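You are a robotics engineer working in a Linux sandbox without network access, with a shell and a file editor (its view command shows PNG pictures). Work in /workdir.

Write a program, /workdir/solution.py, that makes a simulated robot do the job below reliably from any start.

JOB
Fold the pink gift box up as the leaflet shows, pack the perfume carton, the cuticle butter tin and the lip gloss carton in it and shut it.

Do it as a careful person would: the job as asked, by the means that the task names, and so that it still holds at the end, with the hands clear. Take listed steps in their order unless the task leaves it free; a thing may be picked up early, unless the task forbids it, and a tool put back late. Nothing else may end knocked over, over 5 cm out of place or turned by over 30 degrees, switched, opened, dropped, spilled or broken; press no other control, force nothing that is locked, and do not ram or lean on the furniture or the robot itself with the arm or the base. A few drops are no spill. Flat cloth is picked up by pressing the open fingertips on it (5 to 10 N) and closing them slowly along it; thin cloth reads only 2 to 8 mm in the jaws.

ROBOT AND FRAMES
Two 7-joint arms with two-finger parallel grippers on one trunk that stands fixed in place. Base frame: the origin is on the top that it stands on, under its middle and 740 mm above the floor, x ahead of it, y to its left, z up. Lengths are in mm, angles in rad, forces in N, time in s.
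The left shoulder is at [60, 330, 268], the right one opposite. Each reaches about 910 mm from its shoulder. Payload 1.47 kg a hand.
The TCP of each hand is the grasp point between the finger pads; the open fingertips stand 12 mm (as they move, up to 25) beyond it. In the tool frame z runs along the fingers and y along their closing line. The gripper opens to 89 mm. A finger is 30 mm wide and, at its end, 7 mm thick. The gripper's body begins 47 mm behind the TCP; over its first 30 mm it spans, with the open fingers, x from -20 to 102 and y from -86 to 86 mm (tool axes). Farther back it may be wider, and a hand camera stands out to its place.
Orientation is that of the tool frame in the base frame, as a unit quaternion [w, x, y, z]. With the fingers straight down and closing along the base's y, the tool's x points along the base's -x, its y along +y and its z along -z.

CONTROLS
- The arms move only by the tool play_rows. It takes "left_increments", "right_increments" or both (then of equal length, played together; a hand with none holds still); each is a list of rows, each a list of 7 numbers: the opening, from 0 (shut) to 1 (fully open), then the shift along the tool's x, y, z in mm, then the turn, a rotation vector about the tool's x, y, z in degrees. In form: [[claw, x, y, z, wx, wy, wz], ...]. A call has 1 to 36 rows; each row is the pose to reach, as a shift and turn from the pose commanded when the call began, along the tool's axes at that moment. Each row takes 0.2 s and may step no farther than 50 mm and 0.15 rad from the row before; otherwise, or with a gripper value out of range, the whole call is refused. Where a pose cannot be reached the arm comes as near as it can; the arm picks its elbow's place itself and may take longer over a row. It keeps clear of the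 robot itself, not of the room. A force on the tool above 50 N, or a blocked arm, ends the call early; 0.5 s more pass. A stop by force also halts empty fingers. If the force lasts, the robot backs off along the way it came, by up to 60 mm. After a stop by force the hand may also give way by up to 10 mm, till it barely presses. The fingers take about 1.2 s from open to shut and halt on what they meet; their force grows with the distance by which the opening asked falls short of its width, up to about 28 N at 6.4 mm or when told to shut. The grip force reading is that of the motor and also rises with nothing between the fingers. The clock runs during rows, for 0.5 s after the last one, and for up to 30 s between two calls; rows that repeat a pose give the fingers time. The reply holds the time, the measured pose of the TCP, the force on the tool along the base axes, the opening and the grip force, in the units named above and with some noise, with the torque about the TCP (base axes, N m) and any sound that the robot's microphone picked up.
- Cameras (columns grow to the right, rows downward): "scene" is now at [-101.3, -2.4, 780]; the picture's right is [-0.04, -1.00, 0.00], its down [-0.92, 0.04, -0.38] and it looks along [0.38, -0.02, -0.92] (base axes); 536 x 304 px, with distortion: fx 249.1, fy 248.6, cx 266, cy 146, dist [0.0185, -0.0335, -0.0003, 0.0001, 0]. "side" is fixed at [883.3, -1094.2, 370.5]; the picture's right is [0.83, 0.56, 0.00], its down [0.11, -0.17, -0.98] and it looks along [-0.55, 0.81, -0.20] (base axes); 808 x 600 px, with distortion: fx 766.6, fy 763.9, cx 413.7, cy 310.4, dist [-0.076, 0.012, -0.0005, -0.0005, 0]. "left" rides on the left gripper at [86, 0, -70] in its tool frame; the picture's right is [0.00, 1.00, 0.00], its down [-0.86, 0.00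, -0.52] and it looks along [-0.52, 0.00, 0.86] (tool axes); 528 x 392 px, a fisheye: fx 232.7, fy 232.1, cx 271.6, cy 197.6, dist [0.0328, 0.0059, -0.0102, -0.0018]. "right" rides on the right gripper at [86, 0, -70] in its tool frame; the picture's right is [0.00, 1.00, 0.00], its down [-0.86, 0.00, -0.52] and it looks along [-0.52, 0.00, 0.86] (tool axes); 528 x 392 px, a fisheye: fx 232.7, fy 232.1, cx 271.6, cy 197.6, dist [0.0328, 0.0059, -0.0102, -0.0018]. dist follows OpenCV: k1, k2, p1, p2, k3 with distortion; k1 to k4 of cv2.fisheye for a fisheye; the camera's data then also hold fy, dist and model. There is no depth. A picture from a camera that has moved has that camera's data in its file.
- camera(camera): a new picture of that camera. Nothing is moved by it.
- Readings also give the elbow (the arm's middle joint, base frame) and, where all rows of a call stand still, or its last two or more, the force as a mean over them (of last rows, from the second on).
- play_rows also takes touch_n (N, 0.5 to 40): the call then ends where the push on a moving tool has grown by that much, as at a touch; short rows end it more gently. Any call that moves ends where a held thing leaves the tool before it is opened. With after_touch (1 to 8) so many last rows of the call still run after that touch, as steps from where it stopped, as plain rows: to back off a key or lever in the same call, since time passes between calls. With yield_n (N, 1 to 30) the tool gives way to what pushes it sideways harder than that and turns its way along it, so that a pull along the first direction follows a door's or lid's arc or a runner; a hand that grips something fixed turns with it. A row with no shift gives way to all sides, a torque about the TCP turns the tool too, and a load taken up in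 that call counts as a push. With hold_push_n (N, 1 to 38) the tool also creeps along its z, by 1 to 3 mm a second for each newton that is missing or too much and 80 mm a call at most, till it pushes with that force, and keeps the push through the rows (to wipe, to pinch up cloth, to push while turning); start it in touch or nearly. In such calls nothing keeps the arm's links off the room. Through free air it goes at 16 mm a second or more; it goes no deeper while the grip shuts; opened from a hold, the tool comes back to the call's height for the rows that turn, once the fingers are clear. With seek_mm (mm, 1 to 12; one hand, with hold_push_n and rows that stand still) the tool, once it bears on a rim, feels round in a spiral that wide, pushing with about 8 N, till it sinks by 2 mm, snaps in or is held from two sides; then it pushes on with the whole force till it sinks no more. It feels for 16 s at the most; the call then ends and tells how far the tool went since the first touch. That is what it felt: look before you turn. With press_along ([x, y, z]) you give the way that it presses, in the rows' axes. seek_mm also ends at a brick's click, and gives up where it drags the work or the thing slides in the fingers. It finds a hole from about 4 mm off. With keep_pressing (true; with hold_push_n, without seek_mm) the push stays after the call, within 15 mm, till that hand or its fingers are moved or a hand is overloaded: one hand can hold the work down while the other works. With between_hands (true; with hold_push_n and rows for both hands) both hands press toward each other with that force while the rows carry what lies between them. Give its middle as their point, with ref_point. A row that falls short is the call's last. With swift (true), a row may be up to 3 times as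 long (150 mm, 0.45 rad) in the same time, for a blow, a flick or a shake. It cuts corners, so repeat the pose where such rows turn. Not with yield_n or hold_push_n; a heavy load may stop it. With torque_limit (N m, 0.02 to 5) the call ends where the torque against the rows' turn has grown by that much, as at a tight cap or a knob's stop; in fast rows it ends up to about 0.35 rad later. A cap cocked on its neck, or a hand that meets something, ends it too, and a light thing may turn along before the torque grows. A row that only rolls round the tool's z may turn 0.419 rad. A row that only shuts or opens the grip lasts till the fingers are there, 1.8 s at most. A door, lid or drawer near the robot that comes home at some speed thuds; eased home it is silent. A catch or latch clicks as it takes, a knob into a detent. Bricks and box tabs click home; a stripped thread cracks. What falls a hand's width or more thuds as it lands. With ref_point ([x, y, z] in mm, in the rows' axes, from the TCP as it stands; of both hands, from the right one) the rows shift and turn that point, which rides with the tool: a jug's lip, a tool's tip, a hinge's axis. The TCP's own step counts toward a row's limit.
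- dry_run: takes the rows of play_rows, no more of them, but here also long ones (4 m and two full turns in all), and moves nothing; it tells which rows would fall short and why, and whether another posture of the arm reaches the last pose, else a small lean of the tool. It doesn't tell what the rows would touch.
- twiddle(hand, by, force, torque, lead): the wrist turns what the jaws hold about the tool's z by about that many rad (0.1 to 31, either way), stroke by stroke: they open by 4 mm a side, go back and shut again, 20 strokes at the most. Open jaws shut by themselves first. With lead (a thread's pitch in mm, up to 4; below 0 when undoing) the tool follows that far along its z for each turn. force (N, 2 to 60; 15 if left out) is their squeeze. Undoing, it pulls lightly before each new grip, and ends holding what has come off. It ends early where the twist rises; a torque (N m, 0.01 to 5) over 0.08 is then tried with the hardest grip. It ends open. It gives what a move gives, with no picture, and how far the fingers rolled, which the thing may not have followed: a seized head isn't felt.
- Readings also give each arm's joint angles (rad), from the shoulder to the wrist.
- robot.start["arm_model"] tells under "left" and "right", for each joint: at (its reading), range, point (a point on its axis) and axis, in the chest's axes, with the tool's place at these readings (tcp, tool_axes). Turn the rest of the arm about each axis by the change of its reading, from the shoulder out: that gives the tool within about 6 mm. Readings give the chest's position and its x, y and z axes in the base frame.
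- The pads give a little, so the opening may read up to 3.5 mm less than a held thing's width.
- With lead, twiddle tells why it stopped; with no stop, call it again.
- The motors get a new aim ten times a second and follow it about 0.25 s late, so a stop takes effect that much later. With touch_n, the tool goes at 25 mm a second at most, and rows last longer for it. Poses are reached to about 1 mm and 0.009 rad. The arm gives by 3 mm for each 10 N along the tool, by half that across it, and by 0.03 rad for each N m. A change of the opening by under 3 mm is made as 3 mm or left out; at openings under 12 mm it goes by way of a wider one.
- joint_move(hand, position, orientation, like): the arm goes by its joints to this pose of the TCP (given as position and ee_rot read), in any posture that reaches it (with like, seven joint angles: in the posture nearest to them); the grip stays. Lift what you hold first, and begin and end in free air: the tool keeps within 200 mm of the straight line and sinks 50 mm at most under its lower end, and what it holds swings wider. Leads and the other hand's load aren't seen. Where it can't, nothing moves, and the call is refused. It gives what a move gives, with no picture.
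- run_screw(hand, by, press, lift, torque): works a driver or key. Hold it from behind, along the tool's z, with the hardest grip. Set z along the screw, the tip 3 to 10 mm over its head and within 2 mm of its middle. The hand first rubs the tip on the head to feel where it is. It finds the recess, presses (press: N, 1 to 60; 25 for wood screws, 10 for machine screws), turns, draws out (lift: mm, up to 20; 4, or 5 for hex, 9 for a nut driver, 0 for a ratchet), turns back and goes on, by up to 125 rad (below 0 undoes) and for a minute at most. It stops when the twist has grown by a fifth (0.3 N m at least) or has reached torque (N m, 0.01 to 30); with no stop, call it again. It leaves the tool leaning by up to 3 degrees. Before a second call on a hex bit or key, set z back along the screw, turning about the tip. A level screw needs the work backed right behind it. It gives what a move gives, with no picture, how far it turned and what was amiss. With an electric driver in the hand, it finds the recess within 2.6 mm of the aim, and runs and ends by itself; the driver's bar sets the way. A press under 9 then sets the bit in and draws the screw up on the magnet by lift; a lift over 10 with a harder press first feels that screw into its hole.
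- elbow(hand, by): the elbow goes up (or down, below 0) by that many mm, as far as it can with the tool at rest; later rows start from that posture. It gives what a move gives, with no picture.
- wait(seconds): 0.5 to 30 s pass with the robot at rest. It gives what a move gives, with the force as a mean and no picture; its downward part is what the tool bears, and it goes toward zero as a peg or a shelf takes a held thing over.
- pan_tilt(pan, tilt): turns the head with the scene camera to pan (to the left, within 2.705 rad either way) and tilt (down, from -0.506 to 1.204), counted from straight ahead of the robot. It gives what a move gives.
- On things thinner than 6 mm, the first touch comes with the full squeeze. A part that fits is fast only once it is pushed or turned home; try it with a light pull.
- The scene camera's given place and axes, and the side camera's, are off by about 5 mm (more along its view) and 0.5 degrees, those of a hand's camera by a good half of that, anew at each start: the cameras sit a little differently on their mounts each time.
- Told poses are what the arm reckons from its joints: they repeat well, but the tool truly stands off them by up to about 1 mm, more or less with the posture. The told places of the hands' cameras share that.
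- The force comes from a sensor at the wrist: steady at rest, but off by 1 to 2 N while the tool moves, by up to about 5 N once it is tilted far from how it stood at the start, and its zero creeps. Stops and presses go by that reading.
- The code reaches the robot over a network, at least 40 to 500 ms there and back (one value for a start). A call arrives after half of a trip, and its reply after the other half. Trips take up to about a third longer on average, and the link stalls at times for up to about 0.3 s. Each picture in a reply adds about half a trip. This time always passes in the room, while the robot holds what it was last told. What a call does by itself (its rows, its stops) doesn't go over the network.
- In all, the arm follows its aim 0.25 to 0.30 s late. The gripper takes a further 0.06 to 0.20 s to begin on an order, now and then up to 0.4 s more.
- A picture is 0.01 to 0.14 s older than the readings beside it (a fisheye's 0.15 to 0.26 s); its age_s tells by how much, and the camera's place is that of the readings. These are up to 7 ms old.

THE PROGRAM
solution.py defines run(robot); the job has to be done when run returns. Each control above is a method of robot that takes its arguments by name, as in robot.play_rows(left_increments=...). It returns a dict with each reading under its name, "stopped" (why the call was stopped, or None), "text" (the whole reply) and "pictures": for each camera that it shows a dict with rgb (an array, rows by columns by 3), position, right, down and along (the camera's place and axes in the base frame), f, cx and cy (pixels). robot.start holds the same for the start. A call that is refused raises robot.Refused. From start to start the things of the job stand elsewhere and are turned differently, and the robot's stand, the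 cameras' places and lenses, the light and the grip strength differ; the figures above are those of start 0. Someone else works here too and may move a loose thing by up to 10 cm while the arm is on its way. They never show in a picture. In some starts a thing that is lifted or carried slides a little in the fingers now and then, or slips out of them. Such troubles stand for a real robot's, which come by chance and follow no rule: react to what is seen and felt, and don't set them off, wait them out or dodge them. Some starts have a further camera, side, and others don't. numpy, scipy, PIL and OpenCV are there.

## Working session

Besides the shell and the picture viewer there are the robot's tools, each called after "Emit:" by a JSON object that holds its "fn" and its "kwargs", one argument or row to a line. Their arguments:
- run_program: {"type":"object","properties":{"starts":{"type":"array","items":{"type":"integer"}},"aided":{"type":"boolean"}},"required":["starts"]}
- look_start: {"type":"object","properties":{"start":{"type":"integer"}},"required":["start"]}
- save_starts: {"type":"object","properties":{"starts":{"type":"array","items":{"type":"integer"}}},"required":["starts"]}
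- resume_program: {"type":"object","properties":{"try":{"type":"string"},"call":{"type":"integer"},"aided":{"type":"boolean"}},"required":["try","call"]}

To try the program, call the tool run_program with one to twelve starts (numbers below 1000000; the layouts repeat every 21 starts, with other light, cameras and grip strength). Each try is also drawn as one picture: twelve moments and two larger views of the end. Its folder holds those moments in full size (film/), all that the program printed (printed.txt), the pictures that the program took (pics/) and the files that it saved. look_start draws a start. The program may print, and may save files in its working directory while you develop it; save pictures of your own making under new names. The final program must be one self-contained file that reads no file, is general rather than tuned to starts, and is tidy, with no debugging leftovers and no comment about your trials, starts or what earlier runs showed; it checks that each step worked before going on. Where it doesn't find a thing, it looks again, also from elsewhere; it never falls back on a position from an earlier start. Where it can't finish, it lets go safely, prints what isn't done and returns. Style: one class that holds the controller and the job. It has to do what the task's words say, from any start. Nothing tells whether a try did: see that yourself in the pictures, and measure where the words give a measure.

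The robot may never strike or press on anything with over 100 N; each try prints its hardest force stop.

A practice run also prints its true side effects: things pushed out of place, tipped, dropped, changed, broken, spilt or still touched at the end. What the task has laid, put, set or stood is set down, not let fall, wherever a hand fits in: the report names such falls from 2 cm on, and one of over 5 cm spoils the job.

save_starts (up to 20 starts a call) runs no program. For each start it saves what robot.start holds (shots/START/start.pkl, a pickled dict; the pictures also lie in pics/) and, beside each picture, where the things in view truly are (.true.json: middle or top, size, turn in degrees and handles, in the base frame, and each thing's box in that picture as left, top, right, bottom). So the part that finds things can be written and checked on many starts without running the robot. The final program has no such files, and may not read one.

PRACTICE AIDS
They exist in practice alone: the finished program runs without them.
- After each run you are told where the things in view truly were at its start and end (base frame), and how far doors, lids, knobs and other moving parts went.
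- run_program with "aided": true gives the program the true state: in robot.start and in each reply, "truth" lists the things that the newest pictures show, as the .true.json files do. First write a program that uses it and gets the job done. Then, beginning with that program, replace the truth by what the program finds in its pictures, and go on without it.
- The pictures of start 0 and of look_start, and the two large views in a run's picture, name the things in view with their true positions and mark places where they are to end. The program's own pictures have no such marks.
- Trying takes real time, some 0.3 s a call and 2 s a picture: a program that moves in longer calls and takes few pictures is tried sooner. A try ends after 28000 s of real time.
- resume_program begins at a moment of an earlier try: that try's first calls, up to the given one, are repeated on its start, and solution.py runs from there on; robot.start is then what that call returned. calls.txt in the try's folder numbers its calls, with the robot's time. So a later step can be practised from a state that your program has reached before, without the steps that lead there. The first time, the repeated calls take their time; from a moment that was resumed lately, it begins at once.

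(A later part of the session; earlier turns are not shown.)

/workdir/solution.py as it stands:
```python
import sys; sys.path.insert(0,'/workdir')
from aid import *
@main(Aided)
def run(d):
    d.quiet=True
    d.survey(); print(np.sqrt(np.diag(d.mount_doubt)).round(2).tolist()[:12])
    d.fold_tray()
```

```bash
cd /workdir; grep -n "STEP\|look " runs/063_start0/full.txt | tail -22 | cut -c1-220; echo; grep -A40 -m1 "STEP roll" runs/063_start0/full.txt | grep -v " view \| confirm\|route" | cut -c1-200
```

```text
126:#240 [946/86] STEP turn a back ear in
140:#252 [975/90] look 1 0.91 [ 260. -380.   60.] err u+1.6 v-0.9 y+0.1 lid=4+5 tuck=26-5 be+=-1+3
164:#273 [1042/98] look 3 0.89 [ 260. -381.   60.] err u+1.5 v-0.6 y+0.3 back=72-1 lid=4+3 tuck=26-4 be+=79+2 w+=-0+2
165:#273 [1042/98] STEP turn a front ear in
180:#286 [1072/101] look 1 0.95 [ 261. -365.   69.] err u+1.7 v-1.0 y-0.3 lid=4+3 tuck=26-4
212:#314 [1150/108] look 4 0.84 [ 262. -364.   68.] err u+1.8 v-0.4 y+0.7 front=83+0 lid=4+3 fe-=83-2
213:#314 [1150/108] STEP turn a back ear in
242:#338 [1218/113] look 3 0.85 [ 262. -364.   69.] err u+1.6 v-0.7 y-0.2 back=71+1 be-=82-1 w-=0+1
243:#338 [1218/113] STEP bend a side flap
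270:#363 [1282/116] look 3 0.85 [ 263. -363.   69.] err u+0.7 v-1.5 y-0.2 i-=26-1
271:#363 [1282/116] STEP roll a side wall in
293:#381 [1320/120] look 1 0.87 [ 219.   20. -180.] err u-1.8 v-0.8 y+0.2 fe+=82+3
367:#433 [1492/148] look 6 0.74 [ 217.   20. -179.] err u+0.1 v-1.1 y-0.4 front=83+0 back=75-1 lid=5+2 fe+=82+3 fe-=83-1 be-=82-2 o-=52-3 t-=36-2 i-=27+7
368:#433 [1492/148] STEP roll a side wall in
379:#437 [1505/151] look 1 0.75 [ 217.   20. -179.] err u-1.2 v-0.8 y-0.4 fe+=82+3 i-=27+6
380:#437 [1505/151] STEP roll a side wall in
441:#481 [1642/168] look 4 0.74 [ 216.   20. -179.] err u-0.9 v-0.5 y-0.1 front=83+1 back=75-0 lid=5-0 fe+=82+3 fe-=83-0 be-=82-0 o-=51-2 t-=50-2 i-=27+6 w-=-1+3
442:#481 [1642/168] STEP roll a side wall in
509:#530 [1806/192] look 5 0.74 [ 216.   21. -179.] err u-1.1 v-0.3 y+0.6 front=83+0 back=75-0 lid=5-0 fe+=82+3 fe-=83-1 be-=84-1 o-=52-1 t-=54-5 i-=19+9 w-=-1+3
510:#530 [1806/192] STEP roll a side wall in
522:#540 [1832/196] look 1 0.74 [224.  14. 174.] err u-2.7 v-1.1 y+0.0 fe+=82+3 t-=54-5 i-=19+9 w-=-1+3
606:#589 [2003/209] look 3 0.85 [224.  15. 174.] err u+0.1 v+0.6 y+0.4 front=83+0 back=66-0 lid=4+0 fe+=82+3 fe-=83-1 be-=84-1 o-=52-2 t-=54+8 i-=19-4 w-=-1+3

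#363 [1282/116] STEP roll a side wall in
#363 [1282/116] 101.9 right [ 264.7 -362.9   68.8] None
#364 [1289/118]   ! hardest press of base, trunk or arm so far: 32 N
#365 [1290/118]   ! hardest press of base, trunk or arm so far: 32 N
#366 [1292/118]   ! hardest press of base, trunk or arm so far: 32 N
#367 [1293/118]   ! hardest press of base, trunk or arm so far: 32 N
#367 [1293/118] square right [-0.1 -0.7  0.2  2.8  0.7  0.9  1.4] [-0.463, -0.555, 0.476, 2.878, 0.342, 0.799, 1.649] | back=72 be-=82 | l[-0.  1. -0.] r[0. 1. 0.] [ 263. -363.   69.]
#368 [1293/118]   ! hardest press of base, trunk or arm so far: 32 N
#370 [1295/118]   ! hardest press of base, trunk or arm so far: 32 N
#371 [1297/118]   ! hardest press of base, trunk or arm so far: 32 N
#372 [1299/118]   ! hardest press of base, trunk or arm so far: 32 N
#373 [1308/118]   ! hardest press of base, trunk or arm so far: 32 N
#374 [1310/118]   ! hardest press of base, trunk or arm so far: 32 N
#375 [1311/118]   ! hardest press of base, trunk or arm so far: 32 N
#376 [1314/120]   ! hardest press of base, trunk or arm so far: 32 N
#377 [1315/120]   ! hardest press of base, trunk or arm so far: 32 N
#378 [1317/120]   ! hardest press of base, trunk or arm so far: 32 N
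#379 [1318/120]   ! hardest press of base, trunk or arm so far: 32 N
#379 [1318/120] square right [ 0.8 -0.2  0.2  2.   0.2  1.2  2.2] [0.745, -0.068, 0.354, 2.047, 0.026, 1.161, 2.307] |  | l[ 1.  1. -0.] r[-0.  0. -0.] [ 219.   20. -180.]
#380 [1319/120]   ! hardest press of base, trunk or arm so far: 32 N
#381 [1320/120] look 1 0.87 [ 219.   20. -180.] err u-1.8 v-0.8 y+0.2 fe+=82+3
#381 [1320/120] 1.1 left [220.8  20.8 180.2] None
#382 [1323/120]   ! hardest press of base, trunk or arm so far: 32 N
#383 [1323/120]   ! hardest press of base, trunk or arm so far: 32 N
#384 [1327/120]   ! hardest press of base, trunk or arm so far: 32 N
#385 [1329/120]   ! hardest press of base, trunk or arm so far: 32 N
#387 [1331/121]   ! hardest press of base, trunk or arm so far: 32 N
#388 [1332/121]   ! hardest press of base, trunk or arm so far: 32 N
#389 [1334/121]   ! hardest press of base, trunk or arm so far: 32 N
#390 [1341/121]   ! hardest press of base, trunk or arm so far: 32 N
#391 [1349/121]   ! hardest press of base, trunk or arm so far: 32 N
#392 [1360/121]   ! hardest press of base, trunk or arm so far: 32 N
#393 [1362/121]   ! hardest press of base, trunk or arm so far: 32 N
#394 [1363/121]   ! hardest press of base, trunk or arm so far: 32 N
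#395 [1365/121]   ! hardest press of base, trunk or arm so far: 32 N
#396 [1372/121]   ! hardest press of base, trunk or arm so far: 32 N
#397 [1374/121]   ! hardest press of base, trunk or arm so far: 32 N
#397 [1374/121] roll 10 | t-=7 i-=35 front=90 o-=86 fe-=89 be-=88 back=78 | l[0. 1. 2.] r[ 1.  0. -1.] [ 219.   20. -180.]
```

```bash
cd /workdir; for r in 047 049 055; do echo == $r; grep -n "back=" runs/${r}_start9/printed.txt | cut -c1-170 | head -9; done; echo; grep -n "over\b\|look .*back=" runs/063_start*/full.txt | grep -v STEP | cut -c1-190 | awk 'NR<=7 || /over/' | head -14; grep -n -B1 -A3 "nudge" runs/055_start9/solution.py | head -20; ls v/src_0130
```

```text
== 047
1:#176 look [285. -51.  75.] front=85 back=76 lid=6 tuck=24 fe+=81 be+=79 o+=44 t+=20 i+=9 fe-=-7 be-=-8
2:#184 nudge 0.0 22.3 [ 69.7  35.8 153.2] | front=91 fe-=-7 tuck=24 lid=15 back=93 be-=-8 i+=9 | l[0. 2. 1.] r[-0. -1. -0.] [285. -52.  75.] 1
3:#185 nudged 0.0 22.5 [ 70.5 133.3 234.3] | front=90 fe-=-7 back=86 be-=-8 tuck=24 lid=7 fe+=85 | l[-0.  0. -1.] r[-0. -0.  0.] [284. -52.  75.] 0
4:#188 entry 29.9 0.0 [236.1   0.1  41. ] | front=90 fe-=-7 i+=9 t+=20 back=86 be-=-8 o+=41 lid=7 | l[-0.  1. -0.] r[0. 0. 0.] [284. -52.  75.] 0
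5:#190 roll 5 26.7 0.0 [91.5 -0.1 78.4] | t+=36 i+=14 front=90 fe-=-7 o+=90 fe+=90 be+=90 lid=6 back=82 | l[1. 1. 1.] r[-2.  0.  0.] [284. -52.  75.] 0
6:#191 roll 6 24.1 0.1 [83.6 -0.8 71.3] | t+=58 i+=18 front=90 fe-=-7 o+=90 fe+=90 be+=90 lid=6 back=82 | l[1. 1. 3.] r[-1. -0.  0.] [284. -52.  75.] 0
7:#192 roll 7 27.3 0.3 [82.8 -0.9 64.6] | t+=75 i+=20 o+=90 front=90 fe-=-7 fe+=90 be+=90 lid=6 back=82 | l[0. 0. 5.] r[-1. -0.  0.] [284. -52.  75.] 0
8:#193 roll 8 24.4 0.5 [84.2 -0.5 59. ] | t+=82 i+=38 o+=90 fe+=90 be+=90 front=90 fe-=-7 lid=6 back=82 | l[ 8.  2. 11.] r[-5. -2. -0.] [284. -54.  76.] 0
9:#194 roll 9 22.0 0.6 [83.5 -1.2 47.4] | t+=87 i+=58 o+=90 fe+=90 be+=90 front=90 fe-=-7 back=83 lid=6 | l[-1.  0.  3.] r[1. 1. 0.] [283. -52.  76.] 0
== 049
1:#176 look [285. -51.  75.] front=85 back=76 lid=6 tuck=24 fe+=81 be+=79 o+=44 t+=20 i+=9 fe-=-7 be-=-8
3:#183 nudged | front=90 fe-=-7 back=86 tuck=24 be-=-8 lid=7 fe+=85 | l[-1.  0. -0.] r[ 0. -0.  0.] [284. -51.  75.] 0
4:#188 roll 0 | t+=37 i+=14 front=90 fe-=-7 o+=90 fe+=90 be+=90 lid=6 back=82 | l[1. 1. 1.] r[-2.  0. -0.] [283. -52.  75.] 0
5:#189 roll 1 | t+=61 i+=18 front=90 fe-=-7 o+=90 fe+=90 be+=90 lid=6 back=82 | l[1. 1. 3.] r[-2. -0. -0.] [284. -52.  75.] 0
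6:#190 roll 2 | t+=74 i+=24 o+=90 fe+=90 front=90 fe-=-7 be+=90 lid=6 back=82 | l[-0.  1.  5.] r[-1.  0.  0.] [284. -52.  75.] 0
7:#191 roll 3 | t+=81 i+=49 o+=90 fe+=90 front=90 fe-=-7 be+=90 lid=6 back=83 | l[2. 2. 7.] r[-1. -1.  0.] [284. -52.  75.] 0
8:#192 roll 4 | t+=85 i+=54 o+=90 fe+=90 be+=90 front=90 fe-=-7 back=83 lid=6 | l[-1. -0.  2.] r[ 1.  0. -0.] [284. -51.  75.] 0
9:#193 roll 5 | t+=88 i+=57 o+=90 fe+=90 be+=90 front=90 fe-=-7 back=83 lid=6 | l[-1.  0.  1.] r[1. 0. 0.] [284. -51.  75.] 0
10:#194 roll 6 | i+=70 t+=90 o+=90 fe+=90 be+=90 front=90 fe-=-7 back=84 | l[-2. -0.  1.] r[ 1. -0.  0.] [284. -51.  75.] 0
== 055
1:#314 look [260. 125. 105.] front=90 back=88 lid=-12 tuck=18 fe+=90 be+=90 o+=90 t+=94 i+=85 fe-=80 be-=86 i-=27
19:#344 look [260. 125. 105.] front=90 back=88 lid=-12 tuck=18 fe+=90 be+=90 o+=90 t+=94 i+=85 fe-=90 be-=90 o-=90 t-=95 i-=85

runs/063_start0/full.txt:65:#186 [697/63] over | be-=-2 back=138 tuck=26 | l[ 3. -1. 22.] r[-1.  0.  5.] [ 197. -105. -157.]
runs/063_start0/full.txt:78:#200 [764/74] look 3 0.84 [ 196. -103. -157.] err u-2.4 v+0.2 y+0.4 back=81-2 lid=5+6 tuck=26-5 be+=-1+3 w+=-0-1 be-=-1+2 w-=0+0
runs/063_start0/full.txt:164:#273 [1042/98] look 3 0.89 [ 260. -381.   60.] err u+1.5 v-0.6 y+0.3 back=72-1 lid=4+3 tuck=26-4 be+=79+2 w+=-0+2
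runs/063_start0/full.txt:242:#338 [1218/113] look 3 0.85 [ 262. -364.   69.] err u+1.6 v-0.7 y-0.2 back=71+1 be-=82-1 w-=0+1
runs/063_start0/full.txt:367:#433 [1492/148] look 6 0.74 [ 217.   20. -179.] err u+0.1 v-1.1 y-0.4 front=83+0 back=75-1 lid=5+2 fe+=82+3 fe-=83-1 be-=82-2 o-=52-3 t-=36-2 i-=27+7
runs/063_start0/full.txt:441:#481 [1642/168] look 4 0.74 [ 216.   20. -179.] err u-0.9 v-0.5 y-0.1 front=83+1 back=75-0 lid=5-0 fe+=82+3 fe-=83-0 be-=82-0 o-=51-2 t-=50-2 i-=27+6 w-=-1+3
runs/063_start0/full.txt:509:#530 [1806/192] look 5 0.74 [ 216.   21. -179.] err u-1.1 v-0.3 y+0.6 front=83+0 back=75-0 lid=5-0 fe+=82+3 fe-=83-1 be-=84-1 o-=52-1 t-=54-5 i-=19+9 w-=-1+3
runs/063_start2/full.txt:72:#201 [860/84] over | lid=14 be-=-3 back=138 tuck=25 | l[ 0. -1. 22.] r[1. 0. 7.] [ 176.  131. -157.]
runs/063_start9/full.txt:67:#183 [664/67] over | back=98 lid=3 w+=-6 front=76 | l[-3.  4.  5.] r[ 8.  2. 18.] [ 179. -203.  -13.]
runs/063_start9/full.txt:82:#227 [893/106] over | t+=-8 back=136 lid=5 front=82 w+=-0 be-=-2 | l[-1. -0.  4.] r[ 4.  7. 17.] [ 180. -163.  -24.]
a_base.py
a_bb_vision.py
a_c_class.py
b_move.py
c_plan.py
d_see.py
e_job.py
```

```bash
cd /workdir; awk -F'[# ]' '$2>=395 && $2<=530' runs/063_start0/full.txt | grep " roll \| shut\|Trying\|STEP" | sed 's/\[[0-9]*\/[0-9]*\] //' | cut -c1-125; python - <<'E'
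import glob
print(len(glob.glob('/workdir/runs/063_start0/film/*')))
E
```

```text
#397 roll 10 | t-=7 i-=35 front=90 o-=86 fe-=89 be-=88 back=78 | l[0. 1. 2.] r[ 1.  0. -1.] [ 219.   20. -180.]
#398 roll 11 | i-=33 o-=90 be-=90 | l[0. 1. 4.] r[ 1. -0. -1.] [219.  20. 180.]
#399 roll 12 | t-=10 | l[-1.  2. 10.] r[ 1. -1. -1.] [ 218.   20. -180.]
#400 roll 13 | t-=14 i-=39 | l[-2.  1. 11.] r[ 3. -1. -0.] [ 217.   20. -180.]
#402 roll 14 | t-=16 | l[ 1. -1.  9.] r[ 3. -1. -0.] [ 217.   20. -180.]
#403 roll 15 | t-=21 i-=38 fe-=93 | l[-6.  0.  3.] r[ 6. -1. -0.] [215.  20. 180.]
#404 roll 16 | t-=39 i-=45 | l[-2.  1.  5.] r[ 5. -1. -0.] [216.  20. 180.]
#405 roll 17 | t-=51 i-=48 fe-=89 be-=90 | l[0. 0. 5.] r[ 1. -1. -0.] [ 218.   20. -180.]
#406 roll 18 | t-=59 | l[-0. -0.  8.] r[ 1. -1. -0.] [ 218.   20. -180.]
#407 roll 19 | t-=61 o-=87 be-=89 | l[2. 1. 6.] r[ 1. -1. -0.] [218.  20. 180.]
#408 roll 20 | t-=64 | l[1. 1. 3.] r[-0. -1. -0.] [ 218.   20. -180.]
#409 shut 30.0 |  | l[1. 1. 3.] r[-0. -1. -0.] [ 218.   20. -180.]
#433 STEP roll a side wall in
#437 STEP roll a side wall in
#452 roll 10 | i-=34 t-=49 front=90 fe-=87 o-=55 w-=-1 back=80 | l[1. 1. 1.] r[ 1. -0. -0.] [ 217.   20. -179.]
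#453 roll 11 | i-=43 t-=64 o-=52 | l[1. 2. 2.] r[ 1. -1. -0.] [ 217.   20. -179.]
#454 roll 12 | t-=71 o-=53 be-=87 | l[-1.  2.  7.] r[ 2. -1. -0.] [ 216.   21. -179.]
#455 roll 13 | t-=76 i-=36 o-=65 be-=117 back=82 | l[-1.  5.  9.] r[ 2. -1. -0.] [ 216.   21. -179.]
#457 roll 14 | i-=34 o-=74 be-=137 | l[-2.  0.  8.] r[ 2. -2. -0.] [ 216.   21. -179.]
#458 roll 15 | i-=32 o-=84 be-=88 | l[1. 2. 5.] r[ 2. -1. -0.] [ 216.   21. -179.]
#459 roll 16 | o-=89 be-=99 | l[1. 0. 8.] r[ 2. -2. -0.] [ 216.   21. -179.]
#460 roll 17 | be-=97 | l[ 1. -2. 21.] r[ 1. -2. -0.] [ 217.   21. -179.]
#461 roll 18 | t-=83 o-=86 be-=89 | l[ 8. -7. 34.] r[ 0. -1.  1.] [ 217.   21. -179.]
#462 roll 19 | i-=33 | l[16. -7. 36.] r[-1. -1.  3.] [ 217.   21. -179.]
#463 roll 20 | i-=30 | l[17. -4. 31.] r[-3. -1.  2.] [ 217.   21. -179.]
#464 shut 45.6 | i-=28 | l[11. -4. 29.] r[-4. -1.  1.] [ 218.   20. -179.]
#481 STEP roll a side wall in
#496 roll 10 | i-=29 t-=58 front=90 o-=64 fe-=87 back=79 | l[1. 1. 0.] r[ 0. -0.  0.] [ 216.   20. -179.]
#497 roll 11 | i-=31 t-=68 o-=62 | l[0. 0. 2.] r[ 1. -0. -0.] [ 216.   20. -179.]
#498 roll 12 | t-=82 i-=25 o-=61 | l[-3.  2.  9.] r[ 1. -0. -0.] [ 216.   20. -179.]
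#499 roll 13 | t-=87 i-=17 o-=72 be-=109 | l[-2.  3. 16.] r[ 2. -1. -0.] [ 216.   20. -179.]
#501 roll 14 | o-=81 be-=133 back=85 | l[ 0.  0. 17.] r[ 2. -1. -0.] [ 216.   20. -179.]
#502 roll 15 | t-=88 i-=15 o-=82 be-=140 | l[ 1. -7. 28.] r[ 2. -0. -0.] [ 216.   20. -179.]
#503 roll 16 | t-=97 i-=2 o-=84 be-=142 | l[-4. -5. 25.] r[ 2.  0. -0.] [ 216.   20. -179.]
#504 roll 17 | t-=89 i-=9 o-=90 be-=145 back=91 | l[-3.  5. 10.] r[ 2. -1. -0.] [ 215.   21. -179.]
#505 roll 18 | t-=82 o-=88 i-=19 be-=135 back=88 | l[1. 5. 8.] r[ 0. -3. -1.] [ 216.   21. -178.]
#506 roll 19 | o-=85 be-=124 back=85 | l[ 1. -1.  7.] r[ 0. -2. -1.] [ 216.   21. -178.]
#507 roll 20 | o-=83 be-=118 | l[ 1. -1.  7.] r[ 0. -1.  1.] [ 217.   21. -178.]
#508 shut 68.4 |  | l[ 1. -1.  8.] r[-0. -1. -0.] [ 217.   21. -178.]
#530 STEP roll a side wall in
12
```

```bash
cd /workdir; sed -n 2,18p runs/055_start9/printed.txt | cut -c1-150; cat runs/055_start9/solution.py | head -20; diff <(sed -n '/def roll_side/,/def lock/p' src/e_job.py) <(sed -n '/def roll_side/,/def grasp/p' v/src_0130/e_job.py) | head -40; grep -n "look \| confirm" runs/063_start0/full.txt | awk -F'[# ]' '$2>=363 && $2<=400' | cut -c1-150; cat clash.py | head -40
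```

```text
#314 plan 0.23 right [260. 125. 105.] None
#323 roll 10 | i-=38 t-=7 front=90 t+=94 i+=85 o+=90 o-=86 fe-=89 be-=89 be+=90 | l[ 1.  0. -0.] r[-1. -1.  2.] [260. 125. 105.] 0
#324 roll 11 | t-=8 o-=90 | l[ 1.  1. -0.] r[-1.  1.  5.] [260. 125. 105.] 0
#325 roll 12 | t-=21 i-=47 | l[ 1.  0. -0.] r[-3.  2. 12.] [260. 125. 105.] 0
#326 roll 13 | t-=78 i-=38 | l[ 1.  1. -0.] r[ 0. -1.  8.] [260. 125. 105.] 0
#328 roll 14 | t-=85 o-=87 | l[-0.  1. -0.] r[-0. -0.  2.] [260. 125. 105.] 0
#329 roll 15 | t-=88 i-=41 o-=89 | l[-0.  1. -0.] r[-1.  0.  2.] [260. 125. 105.] 0
#330 roll 16 | t-=95 i-=43 | l[-1.  1. -0.] r[-0. -0.  2.] [260. 125. 105.] 0
#331 roll 17 | t-=98 i-=46 | l[-1.  0. -0.] r[0. 0. 1.] [260. 125. 105.] 0
#332 roll 18 | i-=59 | l[-1.  1. -0.] r[ 1. -1.  1.] [260. 124. 105.] 0
#333 roll 19 | t-=94 i-=69 | l[-4.  2. -0.] r[ 4. -1. -0.] [261. 123. 105.] 0
#334 roll 20 | t-=72 i-=101 | l[-3.  0. -0.] r[ 2.  0. -1.] [260. 124. 105.] 0
#335 shut 9.3 | t-=70 i-=110 | l[-0.  1. -0.] r[-0. -0. -0.] [260. 125. 105.] 0
#336 open | t-=79 i-=100 | l[-0.  1. -1.] r[-0. -0. -0.] [260. 125. 105.] 0
#337 above |  | l[-0.  0. -0.] r[-0.  0. -0.] [260. 125. 105.] 0
   ! 338 heard: click, click
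#339 pressed | t-=95 i-=86 | l[-2.  1. -0.] r[ 2. -1. 26.] [260. 125. 105.] 0
import sys; sys.path.insert(0,'/workdir')
from aid import *
@main(Truth)
def run(d):
    d.restore('s9h'); regoal(d); d.n=312; d.look()
    d.roll_side(-1); d.look(); d.save('s9i')
24c24
<         if self.locked:
---
>         if self.folds['outer', -side] > 85:
28,29d27
<         self.expect({'front': (None, 5), 'back': (None, 5), 'lid': (None, 5), ('outer', side): (None, 20), ('top', side): (None, 20),
<                      ('inner', side): (None, 20), ('front ear', side): (None, 5), ('back ear', side): (None, 5)})
34c32
<         clicks = self.clicks
---
>         self.call('camera', camera=hand)
44,45d41
<         if not 6.5 < self.measured(hand).o < 13:
<             raise Blocked('the side walls did not close over the ears')
53,54d48
<         if self.clicks > clicks:
<             self.lock(side)
56a51
>         self.folds.update({('outer', side): 90, ('top', side): 90, ('inner', side): 90})
58c53,54
<     def lock(self, side):
---
>     @staticmethod
>     def grasp(present, pitch):
270:#363 [1282/116] look 3 0.85 [ 263. -363.   69.] err u+0.7 v-1.5 y-0.2 i-=26-1
279:#369 [1295/118]  confirm right 0.76 13 err u+0.7 v-1.5 y-0.1 
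293:#381 [1320/120] look 1 0.87 [ 219.   20. -180.] err u-1.8 v-0.8 y+0.2 fe+=82+3
299:#386 [1330/121]  confirm right 0.74 39 err u-2.5 v-1.1 y-0.3 fe+=82+3
from aid import *
def gboxes(o):
    h=o/2; t=reach(o); B={}
    for s in (1,-1):
        k='+-'[s<0]; Yr=lambda a,b: sorted((s*a,s*b))
        B['tip'+k]=((-15,15),Yr(h,h+7),(t-10,t)); B['fin'+k]=((-15,15),Yr(h,h+13),(t-41,t-10))
        B['fin2'+k]=((-15,15),Yr(h,h+18),(t-50,t-41))
        B['kn'+k]=((-16,16),Yr(max(h*.5-5,0),36+h*.7),(-45,t-50)); B['kn2'+k]=((-16,16),Yr(0,50+.8*h),(-75,t-58))
    B['body0']=((-22,22),(-52,52),(-65,-45)); B['body1']=((-30,30),(-52,52),(-85,-65)); B['body']=((-37,37),(-52,52),(-154,-85))
    B['side']=((-57,-33),(-28,28),(-119,-83)); B['cam']=((74,110),(-15,15),(-100,-65)); B['brk']=((37,90),(-15,15),(-135,-100)); B['wrist']=((-42,42),(-42,42),(-290,-154))
    return {k:np.array(v,float) for k,v in B.items()}
_S={}
def samples(name):
    if name not in _S:
        P=np.array(PANELS[name][3],np.float32); g=np.array([(u,v) for u in np.arange(P[:,0].min(),P[:,0].max(),4) for v in np.arange(P[:,1].min(),P[:,1].max(),4) if cv2.pointPolygonTest(P,(float(u),float(v)),False)>=0]).reshape(-1,2)
        e=np.vstack([np.linspace(a,b,int(np.linalg.norm(a-b)/2)+2) for a,b in zip(P,np.roll(P,1,0))]); q=np.vstack([g,e]); _S[name]=np.c_[q,np.full(len(q),1.5)]
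    return _S[name]
def clash(pose,folds,lim=8,extra=None):
    B=gboxes(pose.o); out=[]
    sets={short(n):samples(n)@R.T+t for n,(R,t) in panel_frames(folds).items() if n}
    sets.update(extra or {})
    for name,W in sets.items():
        Q=(W-pose.p)@pose.R; best=(99,'')
        for k,b in B.items():
            dd=np.maximum(b[:,0]-Q,Q-b[:,1]); dist=(np.linalg.norm(np.maximum(dd,0),axis=1)+np.minimum(dd.max(1),0)).min()-1.5
            best=min(best,(dist,k))
        if best[0]<lim: out.append(f'{name}:{best[1]}={best[0]:.0f}')
    low=min((pose.R@np.array(c)+pose.p)[2] for b in B.values() for c in itertools.product(*b))
    if low<lim: out.append(f'table={low:.0f}')
    return ' '.join(out)
def tools(a,b):
    A=np.vstack([np.array(list(itertools.product(*[np.linspace(l,h,int((h-l)/8)+2) for l,h in bx]))) for bx in gboxes(a.o).values()])@a.R.T+a.p
    Q=(A-b.p)@b.R; return min(((lambda dd:(np.linalg.norm(np.maximum(dd,0),axis=1)+np.minimum(dd.max(1),0)).min())(np.maximum(bx[:,0]-Q,Q-bx[:,1])).round(),k) for k,bx in gboxes(b.o).items())
def worst(s,skip=()):
    v=[(float(x.split('=')[1]),x) for x in s.split() if not x.startswith(skip)]; return min(v) if v else (30,'')
def dist_to(pose,W):
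    Q=(W-pose.p)@pose.R; D=[]
    for k,b in gboxes(pose.o).items():
        dd=np.maximum(b[:,0]-Q,Q-b[:,1]); D.append(np.linalg.norm(np.maximum(dd,0),axis=1)+np.minimum(dd.max(1),0)-1.5)
    D=np.array(D); i,j=np.unravel_index(D.argmin(),D.shape); return D[i,j],list(gboxes(pose.o))[i],j
```

```bash
cd /workdir; for r in 050 051 052 053 054; do echo == $r; grep "roll\|shut\|ridge\|lift\|look" runs/${r}_start9/printed.txt | sed 's/ front=[0-9]*//; s/ [fb]e[+-]=[0-9-]*//g; s/ back=[0-9]*//; s/ [oti]+=[0-9]*//g; s/\[ *2[0-9][0-9]\. .*//; s/ l\[[^]]*\]//' | cut -c1-70 | tail -16 | tr '\n' ';'; echo; done; grep -n "keys +=" runs/052_start9/*.py v/src_0130/e_job.py | head
```

```text
== 050
#269 look ;#282 look ;#293 look ;#319 look ;#328 roll 0 |  | r[-0.  0.  0.] ;#329 roll 1 |  | r[-0.  0.  0.] ;#330 roll 2 |  | r[-0. -0. -0.] ;#331 roll 3 | | r[-1. -0. -0.] ;#332 roll 4 | | r[-1. -0. -0.] ;#333 roll 5 |  | r[-1. -0. -1.] ;#334 roll 6 |  | r[-0.  0.  0.] ;#335 roll 7 |  | r[-1.  0. -0.] ;#336 roll 8 |  | r[-1. -0. -0.] ;#337 shut | | r[-0.  0.  0.] ;#346 look ;
== 051
#293 look ;#318 look ;#327 roll 0 | i-=104 t-=13 o-=28 | r[-2.  0. -0.] ;#328 roll 1 | i-=112 o-=32 | r[-2. -0.  0.] ;#329 roll 2 | i-=114 | r[-4.  3. 10.] ;#330 roll 3 | o-=34 | r[-7.  9. 23.] ;#331 roll 4 | i-=138 o-=22 | r[-2. -1.  1.] ;#332 roll 5 | i-=150 o-=15 | r[-1.  0.  1.] ;#333 roll 6 | i-=155 | r[-1. -0.  1.] ;#334 roll 7 |  | r[-1. -1.  0.] ;#335 roll 8 | t-=10 | r[-2.  0.  0.] ;#336 shut | o-=10 i-=88 t-=3 | r[-3. -0. -0.] ;         ~^^^    d.roll_side(-1); d.look(); d.save('s9i')  File "/work;
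== 052
#325 roll 4 | i-=43 t-=9 o-=42 | r[-1. -0. -0.] ;#326 roll 5 | i-=40 o-=54 | r[-1.  0.  0.] ;#327 roll 6 | o-=65 | r[-1. -0. -0.] ;#328 roll 7 | i-=36 o-=79 | r[-1. -0.  1.] ;#329 roll 8 | o-=89 | r[-1. -0.  1.] ;#330 roll 9 | t-=12 i-=47 | r[-2. -0.  2.] ;#331 roll 10 | t-=21 i-=64 | r[-1.  1.  4.] ;#332 roll 11 | t-=24 i-=88 | r[-3.  2.  6.] ;#333 roll 12 | t-=20 i-=116 | r[-1. -1.  2.] ;#334 roll 13 | t-=18 i-=122 o-=88 | r[-0.  1.  1.] ;#335 roll 14 | i-=127 | r[ 0. -1.  1.] ;#336 roll 15 | i-=137 o-=90 | r[ 2. -0. -0.] ;#337 roll 16 | i-=131 t-=33 | r[ 3. -1. -1.] ;#338 roll 17 | i-=129 t-=41 | r[ 3. -1. -2.] ;#339 shut | i-=125 t-=54 | r[-0. -1. -3.] ;#348 look ;
== 053
#314 look ;#332 roll 0 [-81.   -8.1  66.1] | | r[-1. -4. 12.] ;#333 roll 1 [-88.7  -5.3  61.9] | t-=81 i-=32 o-=80 | r[ 0. -3.  5.] ;#334 roll 2 [-84.4  -5.4  57.4] | t-=62 i-=63 o-=82 | r[ 0.  0. 16.] ;#335 roll 3 [-84.3  -4.4  45.3] | t-=98 i-=53 o-=89 | r[-1. -1.  8.] ;#336 roll 4 [-81.6  -3.4  30.2] | i-=60 | r[ 1. -1.  4.] ;#337 roll 5 [-80.   -3.8  23. ] | | r[-3.  3. 15.] ;#338 roll 6 [-81.4  -4.2  23.3] | i-=63 | r[-3.  6. 25.] ;#339 roll 7 [-81.8  -4.3  23.3] |  | r[ 5.  4. 20.] ;#340 roll 8 [-84.   -4.9  23.4] |  | r[ 9.  1. 15.] ;#341 shut 36.8 |  | r[ 8.  1. 15.] ;#351 look ;
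== 054
#314 look ;#326 ridge [-87.5 -11.3  76.2] | t-=15 i-=50 | r[-1. -1.  8.] ;#327 ridge [-83.3 -11.7  71.9] | t-=46 i-=43 | r[-0. -1. 12.] ;#328 ridge [-81.4 -11.   65.2] | t-=95 i-=34 o-=88 | r[ 1. -2. 10.] ;#330 roll 0 [-82.1 -10.3  68.8] | i-=30 t-=76 o-=78 | r[-1.  1.  1.] ;#331 roll 1 [-87.4 -11.1  69.9] | i-=33 t-=73 o-=68 | r[-1.  0.  0.] ;#332 roll 2 [-85.2 -11.7  67.2] | i-=25 t-=85 | r[-5.  3. 12.] ;#333 roll 3 [-84.2 -12.4  66.2] | i-=29 t-=82 | r[-11.   8.  27.] ;
v/src_0130/e_job.py:263:        keys += [(94, 81, 18, 24, 0), (93, 75, 20, 24, 4), (91, 71, 20, 24, 10), (87, 66, 20, 24, 14)]
v/src_0130/e_job.py:265:        keys += [(78, 61, 18, 22, 6), (71, 54, 8, 25, 3), (65, 41, 0, 31, 0), (61, 30, 0, 35, 0), (70, 24, 0, 26, 0),
```

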